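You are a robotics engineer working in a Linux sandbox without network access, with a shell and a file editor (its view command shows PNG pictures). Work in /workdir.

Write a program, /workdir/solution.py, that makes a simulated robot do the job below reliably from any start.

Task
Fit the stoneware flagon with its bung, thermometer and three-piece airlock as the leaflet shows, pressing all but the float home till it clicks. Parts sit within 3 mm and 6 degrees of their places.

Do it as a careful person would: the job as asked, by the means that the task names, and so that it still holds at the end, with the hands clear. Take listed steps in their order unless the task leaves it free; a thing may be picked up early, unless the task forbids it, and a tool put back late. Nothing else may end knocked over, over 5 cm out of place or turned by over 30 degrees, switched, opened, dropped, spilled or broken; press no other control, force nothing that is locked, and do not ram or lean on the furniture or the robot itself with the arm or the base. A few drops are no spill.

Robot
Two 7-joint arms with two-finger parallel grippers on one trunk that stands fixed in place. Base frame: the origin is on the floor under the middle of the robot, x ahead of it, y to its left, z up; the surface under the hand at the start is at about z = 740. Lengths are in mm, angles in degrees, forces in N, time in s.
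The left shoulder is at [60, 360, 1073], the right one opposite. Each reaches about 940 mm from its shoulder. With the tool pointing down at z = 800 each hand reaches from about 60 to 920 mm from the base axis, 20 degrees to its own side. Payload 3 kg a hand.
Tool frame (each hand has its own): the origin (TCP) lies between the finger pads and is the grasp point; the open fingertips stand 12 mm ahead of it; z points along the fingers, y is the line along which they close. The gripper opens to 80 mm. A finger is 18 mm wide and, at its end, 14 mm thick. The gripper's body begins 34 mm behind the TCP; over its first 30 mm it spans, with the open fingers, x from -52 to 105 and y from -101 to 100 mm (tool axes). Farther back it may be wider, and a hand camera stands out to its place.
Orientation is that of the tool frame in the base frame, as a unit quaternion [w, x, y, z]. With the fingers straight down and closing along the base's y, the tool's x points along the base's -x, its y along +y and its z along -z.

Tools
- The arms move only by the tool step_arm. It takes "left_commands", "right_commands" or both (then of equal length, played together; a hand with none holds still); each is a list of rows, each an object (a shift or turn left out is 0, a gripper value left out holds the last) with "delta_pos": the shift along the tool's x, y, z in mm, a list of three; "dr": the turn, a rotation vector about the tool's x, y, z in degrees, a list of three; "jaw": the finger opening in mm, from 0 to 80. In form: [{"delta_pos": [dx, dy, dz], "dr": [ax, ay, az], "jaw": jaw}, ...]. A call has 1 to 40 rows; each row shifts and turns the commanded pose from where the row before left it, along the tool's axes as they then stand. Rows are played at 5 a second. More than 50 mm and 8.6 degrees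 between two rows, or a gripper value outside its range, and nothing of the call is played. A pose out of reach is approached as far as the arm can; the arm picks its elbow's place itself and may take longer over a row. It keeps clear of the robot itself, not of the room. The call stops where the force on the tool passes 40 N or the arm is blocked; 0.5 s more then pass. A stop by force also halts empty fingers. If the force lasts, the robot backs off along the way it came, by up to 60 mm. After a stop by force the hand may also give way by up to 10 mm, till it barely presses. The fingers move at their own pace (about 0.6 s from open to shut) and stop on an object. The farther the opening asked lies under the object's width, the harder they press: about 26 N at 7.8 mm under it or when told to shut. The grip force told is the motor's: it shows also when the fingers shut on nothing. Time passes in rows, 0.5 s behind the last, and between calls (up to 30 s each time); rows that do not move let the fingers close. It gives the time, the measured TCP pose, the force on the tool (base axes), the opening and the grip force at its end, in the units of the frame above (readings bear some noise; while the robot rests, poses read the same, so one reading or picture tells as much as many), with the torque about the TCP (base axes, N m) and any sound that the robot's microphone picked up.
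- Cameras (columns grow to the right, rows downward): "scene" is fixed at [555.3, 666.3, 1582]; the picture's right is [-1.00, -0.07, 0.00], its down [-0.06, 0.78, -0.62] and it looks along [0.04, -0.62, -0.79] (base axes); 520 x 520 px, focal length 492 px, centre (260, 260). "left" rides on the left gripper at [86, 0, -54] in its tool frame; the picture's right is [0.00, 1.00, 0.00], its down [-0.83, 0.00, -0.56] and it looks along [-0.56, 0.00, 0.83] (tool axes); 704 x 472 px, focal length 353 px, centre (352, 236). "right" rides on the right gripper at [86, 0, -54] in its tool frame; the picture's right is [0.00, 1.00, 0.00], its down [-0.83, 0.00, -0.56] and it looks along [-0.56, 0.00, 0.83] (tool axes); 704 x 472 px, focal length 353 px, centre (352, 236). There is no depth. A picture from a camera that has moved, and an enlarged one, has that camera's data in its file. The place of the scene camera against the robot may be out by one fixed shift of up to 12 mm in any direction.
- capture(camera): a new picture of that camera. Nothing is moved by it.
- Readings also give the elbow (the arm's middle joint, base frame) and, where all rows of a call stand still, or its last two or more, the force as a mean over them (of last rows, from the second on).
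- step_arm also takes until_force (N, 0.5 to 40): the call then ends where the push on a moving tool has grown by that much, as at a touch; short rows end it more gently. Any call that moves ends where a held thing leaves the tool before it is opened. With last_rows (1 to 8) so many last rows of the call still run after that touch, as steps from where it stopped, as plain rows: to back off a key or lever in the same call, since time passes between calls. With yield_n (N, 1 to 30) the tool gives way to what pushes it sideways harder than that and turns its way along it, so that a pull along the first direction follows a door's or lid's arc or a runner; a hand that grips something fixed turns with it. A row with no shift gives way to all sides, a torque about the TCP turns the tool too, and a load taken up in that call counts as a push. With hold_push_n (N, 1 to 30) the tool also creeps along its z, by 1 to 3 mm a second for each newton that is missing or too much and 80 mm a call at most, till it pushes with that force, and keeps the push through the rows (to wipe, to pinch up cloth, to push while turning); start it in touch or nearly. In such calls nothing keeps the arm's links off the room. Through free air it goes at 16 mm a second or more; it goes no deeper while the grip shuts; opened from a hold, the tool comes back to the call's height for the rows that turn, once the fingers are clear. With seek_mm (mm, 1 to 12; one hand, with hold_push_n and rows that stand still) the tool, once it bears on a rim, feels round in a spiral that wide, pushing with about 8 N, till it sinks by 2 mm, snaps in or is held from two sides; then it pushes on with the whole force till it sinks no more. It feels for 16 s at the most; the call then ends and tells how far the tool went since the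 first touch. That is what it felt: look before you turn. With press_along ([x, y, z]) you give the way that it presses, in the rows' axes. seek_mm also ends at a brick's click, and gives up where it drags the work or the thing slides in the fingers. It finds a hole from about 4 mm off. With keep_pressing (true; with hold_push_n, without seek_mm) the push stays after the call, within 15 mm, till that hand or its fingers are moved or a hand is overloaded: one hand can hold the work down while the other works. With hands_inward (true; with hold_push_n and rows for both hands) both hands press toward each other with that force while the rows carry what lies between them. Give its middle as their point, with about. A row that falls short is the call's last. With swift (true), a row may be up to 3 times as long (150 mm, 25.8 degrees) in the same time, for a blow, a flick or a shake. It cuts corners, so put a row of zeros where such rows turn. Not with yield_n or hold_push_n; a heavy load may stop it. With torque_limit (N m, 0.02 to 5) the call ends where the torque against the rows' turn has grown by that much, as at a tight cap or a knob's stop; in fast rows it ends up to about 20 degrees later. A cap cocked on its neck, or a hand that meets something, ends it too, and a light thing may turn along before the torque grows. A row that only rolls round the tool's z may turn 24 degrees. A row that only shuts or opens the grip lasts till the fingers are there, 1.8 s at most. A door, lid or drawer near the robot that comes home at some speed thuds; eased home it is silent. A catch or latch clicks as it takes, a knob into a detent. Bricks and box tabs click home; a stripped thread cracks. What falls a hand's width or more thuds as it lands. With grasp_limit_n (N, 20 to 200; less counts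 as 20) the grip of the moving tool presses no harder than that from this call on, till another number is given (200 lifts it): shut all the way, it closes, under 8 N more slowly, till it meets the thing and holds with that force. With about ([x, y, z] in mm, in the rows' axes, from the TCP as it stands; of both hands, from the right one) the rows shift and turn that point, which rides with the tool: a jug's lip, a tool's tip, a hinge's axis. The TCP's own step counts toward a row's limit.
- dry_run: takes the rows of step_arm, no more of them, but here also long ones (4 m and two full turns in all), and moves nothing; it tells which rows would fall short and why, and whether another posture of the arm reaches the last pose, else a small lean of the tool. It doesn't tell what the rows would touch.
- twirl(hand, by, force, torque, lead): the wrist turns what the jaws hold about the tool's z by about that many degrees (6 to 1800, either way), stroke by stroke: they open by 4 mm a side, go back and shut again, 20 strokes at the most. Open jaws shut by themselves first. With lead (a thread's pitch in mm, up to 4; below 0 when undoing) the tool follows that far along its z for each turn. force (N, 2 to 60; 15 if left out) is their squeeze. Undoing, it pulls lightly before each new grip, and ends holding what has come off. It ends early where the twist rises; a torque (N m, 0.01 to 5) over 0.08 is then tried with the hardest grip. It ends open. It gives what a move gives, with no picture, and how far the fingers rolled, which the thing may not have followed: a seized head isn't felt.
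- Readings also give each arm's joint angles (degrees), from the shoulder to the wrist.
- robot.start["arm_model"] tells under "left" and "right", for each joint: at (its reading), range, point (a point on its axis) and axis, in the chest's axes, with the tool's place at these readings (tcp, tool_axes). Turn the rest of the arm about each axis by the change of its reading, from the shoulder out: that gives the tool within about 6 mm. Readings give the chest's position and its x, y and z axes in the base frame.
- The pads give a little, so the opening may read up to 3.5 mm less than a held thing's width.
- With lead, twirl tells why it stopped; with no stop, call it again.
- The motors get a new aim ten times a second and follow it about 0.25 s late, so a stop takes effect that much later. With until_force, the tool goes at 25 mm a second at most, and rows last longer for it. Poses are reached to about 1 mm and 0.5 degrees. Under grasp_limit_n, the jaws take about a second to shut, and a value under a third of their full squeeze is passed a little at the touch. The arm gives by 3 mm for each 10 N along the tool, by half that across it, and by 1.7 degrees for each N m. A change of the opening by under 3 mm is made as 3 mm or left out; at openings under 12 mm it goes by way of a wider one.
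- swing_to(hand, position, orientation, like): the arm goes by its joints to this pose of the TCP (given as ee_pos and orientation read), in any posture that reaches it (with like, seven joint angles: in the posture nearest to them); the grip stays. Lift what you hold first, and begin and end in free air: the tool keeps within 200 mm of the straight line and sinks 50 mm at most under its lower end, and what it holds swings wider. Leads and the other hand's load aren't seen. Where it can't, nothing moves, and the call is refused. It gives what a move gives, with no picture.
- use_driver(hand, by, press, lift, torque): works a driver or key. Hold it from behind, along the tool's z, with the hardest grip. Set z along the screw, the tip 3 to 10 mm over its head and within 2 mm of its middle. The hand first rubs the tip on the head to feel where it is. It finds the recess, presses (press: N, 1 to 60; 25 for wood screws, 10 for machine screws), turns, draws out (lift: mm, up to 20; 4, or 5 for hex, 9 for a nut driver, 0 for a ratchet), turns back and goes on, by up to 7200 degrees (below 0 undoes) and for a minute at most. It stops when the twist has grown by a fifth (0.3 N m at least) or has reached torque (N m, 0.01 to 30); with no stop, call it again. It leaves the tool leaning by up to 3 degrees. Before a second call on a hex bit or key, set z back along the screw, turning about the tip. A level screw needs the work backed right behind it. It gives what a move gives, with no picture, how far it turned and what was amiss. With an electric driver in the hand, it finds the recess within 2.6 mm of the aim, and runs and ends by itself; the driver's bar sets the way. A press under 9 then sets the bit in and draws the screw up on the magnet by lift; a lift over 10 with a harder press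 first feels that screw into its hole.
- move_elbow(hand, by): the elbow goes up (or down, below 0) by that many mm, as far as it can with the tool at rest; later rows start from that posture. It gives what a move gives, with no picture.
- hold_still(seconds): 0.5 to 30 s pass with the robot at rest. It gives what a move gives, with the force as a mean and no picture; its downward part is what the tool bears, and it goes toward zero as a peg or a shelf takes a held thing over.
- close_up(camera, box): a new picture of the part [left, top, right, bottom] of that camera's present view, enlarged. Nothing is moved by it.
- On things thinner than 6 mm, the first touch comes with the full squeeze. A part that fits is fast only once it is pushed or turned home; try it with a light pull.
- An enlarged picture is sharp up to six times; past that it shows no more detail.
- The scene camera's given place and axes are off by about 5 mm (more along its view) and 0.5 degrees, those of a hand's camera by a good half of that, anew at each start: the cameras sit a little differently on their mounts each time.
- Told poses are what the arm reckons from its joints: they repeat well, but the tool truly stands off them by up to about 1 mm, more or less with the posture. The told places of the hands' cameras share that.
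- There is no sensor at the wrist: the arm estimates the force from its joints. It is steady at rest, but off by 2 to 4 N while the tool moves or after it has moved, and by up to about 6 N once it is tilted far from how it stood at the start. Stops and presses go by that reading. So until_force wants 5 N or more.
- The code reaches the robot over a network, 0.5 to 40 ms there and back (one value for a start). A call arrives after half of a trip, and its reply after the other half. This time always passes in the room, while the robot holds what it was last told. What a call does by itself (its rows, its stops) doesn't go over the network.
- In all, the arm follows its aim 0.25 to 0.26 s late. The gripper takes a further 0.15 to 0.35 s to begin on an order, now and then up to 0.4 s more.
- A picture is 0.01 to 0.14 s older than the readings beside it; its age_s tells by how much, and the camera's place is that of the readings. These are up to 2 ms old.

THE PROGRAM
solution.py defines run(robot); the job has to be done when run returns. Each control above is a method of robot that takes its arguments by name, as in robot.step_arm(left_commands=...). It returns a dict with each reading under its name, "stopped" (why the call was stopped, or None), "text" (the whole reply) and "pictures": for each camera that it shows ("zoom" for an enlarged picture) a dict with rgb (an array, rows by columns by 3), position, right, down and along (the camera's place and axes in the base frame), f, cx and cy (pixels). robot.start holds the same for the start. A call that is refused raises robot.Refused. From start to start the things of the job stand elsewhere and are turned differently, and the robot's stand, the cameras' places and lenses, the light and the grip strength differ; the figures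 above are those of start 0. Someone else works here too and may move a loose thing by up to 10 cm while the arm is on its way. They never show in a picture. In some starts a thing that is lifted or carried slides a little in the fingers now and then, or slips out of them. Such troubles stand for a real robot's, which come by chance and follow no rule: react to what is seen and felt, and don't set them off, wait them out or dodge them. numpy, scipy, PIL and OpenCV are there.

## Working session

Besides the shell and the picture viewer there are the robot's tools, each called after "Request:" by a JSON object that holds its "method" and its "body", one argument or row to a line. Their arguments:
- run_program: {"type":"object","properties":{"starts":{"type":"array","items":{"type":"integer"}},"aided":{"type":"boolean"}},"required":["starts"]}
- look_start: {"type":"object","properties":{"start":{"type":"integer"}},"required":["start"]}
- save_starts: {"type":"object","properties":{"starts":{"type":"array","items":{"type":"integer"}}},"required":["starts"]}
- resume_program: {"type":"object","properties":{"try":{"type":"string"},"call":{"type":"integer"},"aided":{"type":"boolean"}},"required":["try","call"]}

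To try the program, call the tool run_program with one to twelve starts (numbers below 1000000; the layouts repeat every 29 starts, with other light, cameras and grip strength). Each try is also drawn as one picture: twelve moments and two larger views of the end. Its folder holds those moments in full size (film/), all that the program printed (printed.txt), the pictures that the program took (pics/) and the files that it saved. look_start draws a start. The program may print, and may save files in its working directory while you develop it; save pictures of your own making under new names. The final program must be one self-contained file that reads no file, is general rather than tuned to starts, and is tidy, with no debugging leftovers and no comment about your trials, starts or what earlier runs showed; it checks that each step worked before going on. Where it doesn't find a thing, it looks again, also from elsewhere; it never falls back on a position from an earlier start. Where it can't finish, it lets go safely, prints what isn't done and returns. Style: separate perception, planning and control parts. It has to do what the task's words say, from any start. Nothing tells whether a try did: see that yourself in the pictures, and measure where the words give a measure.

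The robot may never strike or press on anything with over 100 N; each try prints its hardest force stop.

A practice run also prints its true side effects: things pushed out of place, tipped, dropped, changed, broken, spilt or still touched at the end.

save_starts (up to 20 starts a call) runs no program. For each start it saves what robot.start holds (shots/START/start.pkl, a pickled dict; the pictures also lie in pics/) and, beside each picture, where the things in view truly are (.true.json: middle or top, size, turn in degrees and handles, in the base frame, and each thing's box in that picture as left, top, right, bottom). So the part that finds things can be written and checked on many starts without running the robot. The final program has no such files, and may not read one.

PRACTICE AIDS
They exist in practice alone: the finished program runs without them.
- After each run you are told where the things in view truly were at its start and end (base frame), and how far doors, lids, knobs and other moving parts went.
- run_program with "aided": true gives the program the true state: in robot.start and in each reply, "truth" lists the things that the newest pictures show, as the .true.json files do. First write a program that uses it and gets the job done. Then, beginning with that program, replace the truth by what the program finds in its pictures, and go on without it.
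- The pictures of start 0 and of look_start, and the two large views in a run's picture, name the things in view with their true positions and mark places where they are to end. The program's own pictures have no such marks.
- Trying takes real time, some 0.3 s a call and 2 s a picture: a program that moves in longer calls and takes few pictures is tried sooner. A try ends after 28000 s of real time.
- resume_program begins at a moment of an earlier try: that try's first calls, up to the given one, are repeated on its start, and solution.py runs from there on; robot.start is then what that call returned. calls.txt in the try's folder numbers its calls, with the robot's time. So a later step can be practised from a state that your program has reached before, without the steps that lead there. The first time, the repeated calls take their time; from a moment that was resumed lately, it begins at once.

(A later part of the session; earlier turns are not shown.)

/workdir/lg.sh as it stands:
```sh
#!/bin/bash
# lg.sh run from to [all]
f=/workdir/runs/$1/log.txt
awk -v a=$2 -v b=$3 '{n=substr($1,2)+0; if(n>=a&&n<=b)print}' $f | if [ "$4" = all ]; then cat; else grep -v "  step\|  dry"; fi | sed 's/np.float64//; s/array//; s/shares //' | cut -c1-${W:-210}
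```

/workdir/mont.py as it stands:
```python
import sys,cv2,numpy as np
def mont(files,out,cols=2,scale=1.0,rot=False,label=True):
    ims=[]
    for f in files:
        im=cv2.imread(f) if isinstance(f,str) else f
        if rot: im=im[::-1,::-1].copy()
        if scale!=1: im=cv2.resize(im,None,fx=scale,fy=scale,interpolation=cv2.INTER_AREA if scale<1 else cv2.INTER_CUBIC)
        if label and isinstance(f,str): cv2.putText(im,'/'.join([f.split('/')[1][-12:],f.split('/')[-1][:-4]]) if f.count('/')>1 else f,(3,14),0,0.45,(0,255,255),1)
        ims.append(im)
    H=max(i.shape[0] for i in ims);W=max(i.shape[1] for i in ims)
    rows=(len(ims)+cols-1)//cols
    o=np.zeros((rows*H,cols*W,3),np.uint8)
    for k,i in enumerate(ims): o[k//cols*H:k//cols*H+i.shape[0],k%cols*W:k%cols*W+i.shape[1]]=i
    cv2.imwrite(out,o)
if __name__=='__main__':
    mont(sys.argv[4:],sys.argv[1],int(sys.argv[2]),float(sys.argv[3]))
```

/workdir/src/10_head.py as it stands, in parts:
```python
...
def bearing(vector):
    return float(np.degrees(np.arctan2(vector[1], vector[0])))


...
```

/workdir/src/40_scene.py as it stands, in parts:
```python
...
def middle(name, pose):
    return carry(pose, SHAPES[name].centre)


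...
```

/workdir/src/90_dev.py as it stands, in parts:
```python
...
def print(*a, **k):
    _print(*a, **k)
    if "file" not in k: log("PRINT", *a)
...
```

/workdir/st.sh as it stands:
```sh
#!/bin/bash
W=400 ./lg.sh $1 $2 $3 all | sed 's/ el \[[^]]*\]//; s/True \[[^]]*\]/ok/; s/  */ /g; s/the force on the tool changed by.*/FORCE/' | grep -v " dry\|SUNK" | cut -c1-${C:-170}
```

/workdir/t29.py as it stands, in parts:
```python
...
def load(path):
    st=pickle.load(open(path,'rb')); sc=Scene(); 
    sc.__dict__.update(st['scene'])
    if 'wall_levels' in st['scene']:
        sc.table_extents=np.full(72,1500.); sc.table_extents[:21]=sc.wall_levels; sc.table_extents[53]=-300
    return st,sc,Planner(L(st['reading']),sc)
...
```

Request:
{"method": "run_program", "body": {
  "starts": [42,43,44,47,48,58,59,60,61,62,63,64],
  "aided": true
}}

```text
start 42: the program ran to its end; ended at 381 s after 308 calls; force stops 0; side effects: none; picture: runs/036_start42/film.png
truly, at the start (base frame, mm): stoneware flagon middle [685.0, 62.0, 799.0], turned 58.0 degrees; airlock float middle [619.0, -79.0, 759.0], turned -99.0 degrees; two-hole bung middle [442.0, 68.0, 755.0], turned -71.0 degrees; thermometer middle [724.0, -287.0, 800.0], turned -80.0 degrees; airlock cup middle [553.0, -288.0, 756.0], turned 130.0 degrees; airlock cap middle [528.0, 229.0, 747.0], turned 84.0 degrees; oak block middle [717.0, -251.0, 758.0], turned -80.0 degrees; leaflet middle [946.0, 274.0, 873.0], turned -90.0 degrees
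truly, at the end (base frame, mm): stoneware flagon middle [685.0, 62.0, 799.0], turned 58.0 degrees; airlock float middle [683.0, 48.0, 900.0], turned -91.0 degrees; two-hole bung middle [685.0, 62.0, 857.0], turned 80.0 degrees; thermometer middle [688.0, 78.0, 863.0], turned -82.0 degrees; airlock cup middle [683.0, 50.0, 883.0], turned -68.0 degrees; airlock cap middle [683.0, 50.0, 919.0], turned 84.0 degrees
bung: the bung can't be made out in the fingers
bung: the bung slipped out of the fingers
All parts are fitted.

start 43: the program ran to its end; ended at 414 s after 320 calls; force stops 0; side effects: none; picture: runs/036_start43/film.png
truly, at the start (base frame, mm): stoneware flagon middle [730.0, 64.0, 799.0], turned -128.0 degrees; airlock float middle [707.0, 236.0, 759.0], turned -171.0 degrees; two-hole bung middle [575.0, 161.0, 755.0], turned -171.0 degrees; thermometer middle [753.0, -292.0, 800.0], turned -104.0 degrees; airlock cup middle [550.0, -207.0, 756.0], turned -8.0 degrees; airlock cap middle [783.0, 341.0, 747.0], turned 32.0 degrees; oak block middle [762.0, -256.0, 758.0], turned -104.0 degrees
truly, at the end (base frame, mm): stoneware flagon middle [731.0, 63.0, 799.0], turned -127.0 degrees; airlock float middle [729.0, 50.0, 900.0], turned 158.0 degrees; two-hole bung middle [731.0, 63.0, 857.0], turned 82.0 degrees; thermometer middle [733.0, 80.0, 863.0], turned -106.0 degrees; airlock cup middle [729.0, 52.0, 883.0], turned -90.0 degrees; airlock cap middle [729.0, 52.0, 919.0], turned -12.0 degrees
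cup: the cup slipped out of the fingers
float: the float is no longer under the fingers
All parts are fitted.

start 44: the program ran to its end; ended at 388 s after 315 calls; force stops 0; side effects: none; picture: runs/036_start44/film.png
truly, at the start (base frame, mm): stoneware flagon middle [739.0, 117.0, 799.0], turned -10.0 degrees; airlock float middle [570.0, 275.0, 759.0], turned -30.0 degrees; two-hole bung middle [487.0, 89.0, 755.0], turned -112.0 degrees; thermometer middle [722.0, -130.0, 800.0], turned -95.0 degrees; airlock cup middle [625.0, -145.0, 756.0], turned -145.0 degrees; airlock cap middle [516.0, 421.0, 747.0], turned 99.0 degrees; oak block middle [724.0, -93.0, 758.0], turned -95.0 degrees; leaflet middle [835.0, 442.0, 873.0], turned -98.0 degrees
truly, at the end (base frame, mm): stoneware flagon middle [739.0, 117.0, 799.0], turned -10.0 degrees; airlock float middle [730.0, 121.0, 900.0], turned -30.0 degrees; two-hole bung middle [739.0, 117.0, 857.0], turned -19.0 degrees; thermometer middle [755.0, 111.0, 863.0], turned -96.0 degrees; airlock cup middle [728.0, 120.0, 883.0], turned -177.0 degrees; airlock cap middle [728.0, 120.0, 919.0], turned 95.0 degrees
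All parts are fitted.

start 47: the program ran to its end; ended at 366 s after 295 calls; force stops 0; side effects: none; picture: runs/036_start47/film.png
truly, at the start (base frame, mm): stoneware flagon middle [691.0, 69.0, 799.0], turned -5.0 degrees; airlock float middle [431.0, 134.0, 759.0], turned 80.0 degrees; two-hole bung middle [687.0, 253.0, 755.0], turned 89.0 degrees; thermometer middle [742.0, -283.0, 800.0], turned -74.0 degrees; airlock cup middle [588.0, -305.0, 756.0], turned 165.0 degrees; airlock cap middle [560.0, 202.0, 747.0], turned -4.0 degrees; oak block middle [731.0, -248.0, 758.0], turned -74.0 degrees
truly, at the end (base frame, mm): stoneware flagon middle [691.0, 69.0, 799.0], turned -6.0 degrees; airlock float middle [691.0, 55.0, 900.0], turned 67.0 degrees; two-hole bung middle [691.0, 69.0, 857.0], turned 97.0 degrees; thermometer middle [689.0, 86.0, 863.0], turned -78.0 degrees; airlock cup middle [693.0, 57.0, 883.0], turned -73.0 degrees; airlock cap middle [693.0, 57.0, 919.0], turned 12.0 degrees
bung: the bung is no longer under the fingers
All parts are fitted.

start 48: the program ran to its end; ended at 535 s after 389 calls; force stops 0; side effects: none; picture: runs/036_start48/film.png
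truly, at the start (base frame, mm): stoneware flagon middle [708.0, -23.0, 799.0], turned -108.0 degrees; airlock float middle [585.0, 189.0, 759.0], turned 58.0 degrees; two-hole bung middle [561.0, -74.0, 755.0], turned 4.0 degrees; thermometer middle [708.0, -244.0, 800.0], turned -66.0 degrees; airlock cup middle [571.0, -187.0, 756.0], turned -122.0 degrees; airlock cap middle [506.0, 81.0, 747.0], turned -134.0 degrees; oak block middle [693.0, -210.0, 758.0], turned -66.0 degrees
truly, at the end (base frame, mm): stoneware flagon middle [708.0, -23.0, 799.0], turned -108.0 degrees; airlock float middle [697.0, -20.0, 900.0], turned 28.0 degrees; two-hole bung middle [708.0, -23.0, 857.0], turned -11.0 degrees; thermometer middle [725.0, -26.0, 863.0], turned -64.0 degrees; airlock cup middle [696.0, -21.0, 883.0], turned -140.0 degrees; airlock cap middle [696.0, -21.0, 919.0], turned -163.0 degrees
cup: the cup is no longer under the fingers
cup: the cup is out of reach
cup: the cup is out of reach
cup: the cup is out of reach
cup: the cup is out of reach
cup: the cup is out of reach
cup: the cup is out of reach
cup: the cup is out of reach
cup: the cup is out of reach
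All parts are fitted.

start 58: the program ran to its end; ended at 463 s after 373 calls; force stops 0; side effects: none; picture: runs/036_start58/film.png
truly, at the start (base frame, mm): stoneware flagon middle [636.0, -10.0, 799.0], turned -31.0 degrees; airlock float middle [776.0, -110.0, 759.0], turned -88.0 degrees; two-hole bung middle [518.0, 187.0, 755.0], turned 42.0 degrees; thermometer middle [788.0, -262.0, 800.0], turned -120.0 degrees; airlock cup middle [668.0, -186.0, 756.0], turned 139.0 degrees; airlock cap middle [629.0, 372.0, 747.0], turned 54.0 degrees; oak block middle [806.0, -230.0, 758.0], turned -120.0 degrees; leaflet middle [930.0, 182.0, 873.0], turned -107.0 degrees
truly, at the end (base frame, mm): stoneware flagon middle [637.0, -9.0, 799.0], turned -31.0 degrees; airlock float middle [642.0, -21.0, 900.0], turned -57.0 degrees; two-hole bung middle [637.0, -9.0, 857.0], turned 117.0 degrees; thermometer middle [629.0, 6.0, 863.0], turned -117.0 degrees; airlock cup middle [642.0, -20.0, 883.0], turned -59.0 degrees; airlock cap middle [642.0, -20.0, 919.0], turned 42.0 degrees
thermometer: the thermometer slipped out of the fingers
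cap: the cap is no longer under the fingers
All parts are fitted.

start 59: the program ran to its end; ended at 367 s after 300 calls; force stops 0; side effects: none; picture: runs/036_start59/film.png
truly, at the start (base frame, mm): stoneware flagon middle [701.0, -81.0, 799.0], turned 74.0 degrees; airlock float middle [390.0, 30.0, 759.0], turned -40.0 degrees; two-hole bung middle [701.0, 174.0, 755.0], turned 178.0 degrees; thermometer middle [739.0, -358.0, 800.0], turned -104.0 degrees; airlock cup middle [522.0, -120.0, 756.0], turned -17.0 degrees; airlock cap middle [556.0, 22.0, 747.0], turned -113.0 degrees; oak block middle [747.0, -322.0, 758.0], turned -104.0 degrees; leaflet middle [936.0, 142.0, 873.0], turned -98.0 degrees
truly, at the end (base frame, mm): stoneware flagon middle [702.0, -81.0, 799.0], turned 74.0 degrees; airlock float middle [704.0, -67.0, 900.0], turned -40.0 degrees; two-hole bung middle [702.0, -81.0, 857.0], turned -93.0 degrees; thermometer middle [701.0, -98.0, 863.0], turned -104.0 degrees; airlock cup middle [703.0, -69.0, 883.0], turned 112.0 degrees; airlock cap middle [703.0, -69.0, 919.0], turned -113.0 degrees
float: the float is not in its seat
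All parts are fitted.

start 60: the program ran to its end; ended at 374 s after 301 calls; force stops 0; side effects: none; picture: runs/036_start60/film.png
truly, at the start (base frame, mm): stoneware flagon middle [604.0, 107.0, 799.0], turned -111.0 degrees; airlock float middle [679.0, 246.0, 759.0], turned -51.0 degrees; two-hole bung middle [641.0, 317.0, 755.0], turned 18.0 degrees; thermometer middle [626.0, -114.0, 800.0], turned -77.0 degrees; airlock cup middle [746.0, -91.0, 756.0], turned -38.0 degrees; airlock cap middle [565.0, 418.0, 747.0], turned 9.0 degrees; oak block middle [617.0, -78.0, 758.0], turned -77.0 degrees
truly, at the end (base frame, mm): stoneware flagon middle [604.0, 107.0, 799.0], turned -111.0 degrees; airlock float middle [596.0, 102.0, 900.0], turned -37.0 degrees; two-hole bung middle [604.0, 107.0, 857.0], turned 32.0 degrees; thermometer middle [619.0, 116.0, 863.0], turned -79.0 degrees; airlock cup middle [594.0, 101.0, 883.0], turned -159.0 degrees; airlock cap middle [594.0, 101.0, 919.0], turned 9.0 degrees
All parts are fitted.

start 61: the program ran to its end; ended at 382 s after 301 calls; force stops 0; side effects: none; picture: runs/036_start61/film.png
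truly, at the start (base frame, mm): stoneware flagon middle [498.0, 5.0, 799.0], turned -89.0 degrees; airlock float middle [787.0, 137.0, 759.0], turned 161.0 degrees; two-hole bung middle [691.0, 85.0, 755.0], turned 112.0 degrees; thermometer middle [671.0, -217.0, 800.0], turned -73.0 degrees; airlock cup middle [547.0, -260.0, 756.0], turned 20.0 degrees; airlock cap middle [566.0, 250.0, 747.0], turned 115.0 degrees; oak block middle [660.0, -182.0, 758.0], turned -73.0 degrees
truly, at the end (base frame, mm): stoneware flagon middle [498.0, 5.0, 799.0], turned -89.0 degrees; airlock float middle [508.0, 11.0, 900.0], turned 161.0 degrees; two-hole bung middle [498.0, 5.0, 857.0], turned -152.0 degrees; thermometer middle [483.0, -3.0, 863.0], turned -75.0 degrees; airlock cup middle [508.0, 11.0, 883.0], turned 28.0 degrees; airlock cap middle [508.0, 11.0, 919.0], turned 130.0 degrees
cup: the cup is no longer under the fingers
All parts are fitted.

start 62: the program ran to its end; ended at 456 s after 346 calls; force stops 0; side effects: none; picture: runs/036_start62/film.png
truly, at the start (base frame, mm): stoneware flagon middle [467.0, 16.0, 799.0], turned 89.0 degrees; airlock float middle [628.0, 233.0, 759.0], turned 16.0 degrees; two-hole bung middle [707.0, 84.0, 755.0], turned -81.0 degrees; thermometer middle [602.0, -287.0, 800.0], turned -116.0 degrees; airlock cup middle [725.0, -188.0, 756.0], turned 171.0 degrees; airlock cap middle [805.0, -36.0, 747.0], turned -94.0 degrees; oak block middle [618.0, -254.0, 758.0], turned -116.0 degrees
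truly, at the end (base frame, mm): stoneware flagon middle [467.0, 15.0, 799.0], turned 89.0 degrees; airlock float middle [480.0, 11.0, 900.0], turned 15.0 degrees; two-hole bung middle [467.0, 15.0, 857.0], turned 159.0 degrees; thermometer middle [451.0, 22.0, 863.0], turned -117.0 degrees; airlock cup middle [478.0, 11.0, 883.0], turned 54.0 degrees; airlock cap middle [478.0, 11.0, 919.0], turned -105.0 degrees
cup: the cup slipped out of the fingers
All parts are fitted.

start 63: the program ran to its end; ended at 345 s after 285 calls; force stops 0; side effects: none; picture: runs/036_start63/film.png
truly, at the start (base frame, mm): stoneware flagon middle [646.0, 18.0, 799.0], turned -8.0 degrees; airlock float middle [760.0, 105.0, 759.0], turned 6.0 degrees; two-hole bung middle [664.0, 259.0, 755.0], turned 62.0 degrees; thermometer middle [581.0, -201.0, 800.0], turned -66.0 degrees; airlock cup middle [811.0, -200.0, 756.0], turned 39.0 degrees; airlock cap middle [535.0, 237.0, 747.0], turned 131.0 degrees; oak block middle [566.0, -167.0, 758.0], turned -66.0 degrees; leaflet middle [925.0, 181.0, 873.0], turned -99.0 degrees
truly, at the end (base frame, mm): stoneware flagon middle [646.0, 19.0, 799.0], turned -8.0 degrees; airlock float middle [646.0, 6.0, 900.0], turned 6.0 degrees; two-hole bung middle [646.0, 19.0, 857.0], turned 92.0 degrees; thermometer middle [645.0, 36.0, 863.0], turned -64.0 degrees; airlock cup middle [646.0, 7.0, 883.0], turned -74.0 degrees; airlock cap middle [646.0, 7.0, 919.0], turned 146.0 degrees
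All parts are fitted.

start 64: the program ran to its end; ended at 401 s after 321 calls; force stops 0; side effects: none; picture: runs/036_start64/film.png
truly, at the start (base frame, mm): stoneware flagon middle [567.0, 175.0, 799.0], turned 150.0 degrees; airlock float middle [660.0, -37.0, 759.0], turned 81.0 degrees; two-hole bung middle [747.0, 267.0, 755.0], turned 58.0 degrees; thermometer middle [649.0, -295.0, 800.0], turned -111.0 degrees; airlock cup middle [560.0, -68.0, 756.0], turned -106.0 degrees; airlock cap middle [690.0, -147.0, 747.0], turned -159.0 degrees; oak block middle [661.0, -261.0, 758.0], turned -111.0 degrees; leaflet middle [913.0, 250.0, 873.0], turned -89.0 degrees
truly, at the end (base frame, mm): stoneware flagon middle [567.0, 175.0, 799.0], turned 150.0 degrees; airlock float middle [556.0, 175.0, 900.0], turned 96.0 degrees; two-hole bung middle [567.0, 175.0, 857.0], turned 2.0 degrees; thermometer middle [584.0, 176.0, 863.0], turned -113.0 degrees; airlock cup middle [555.0, 175.0, 883.0], turned -165.0 degrees; airlock cap middle [555.0, 175.0, 919.0], turned 169.0 degrees
cup: the cup slipped out of the fingers
All parts are fitted.
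```

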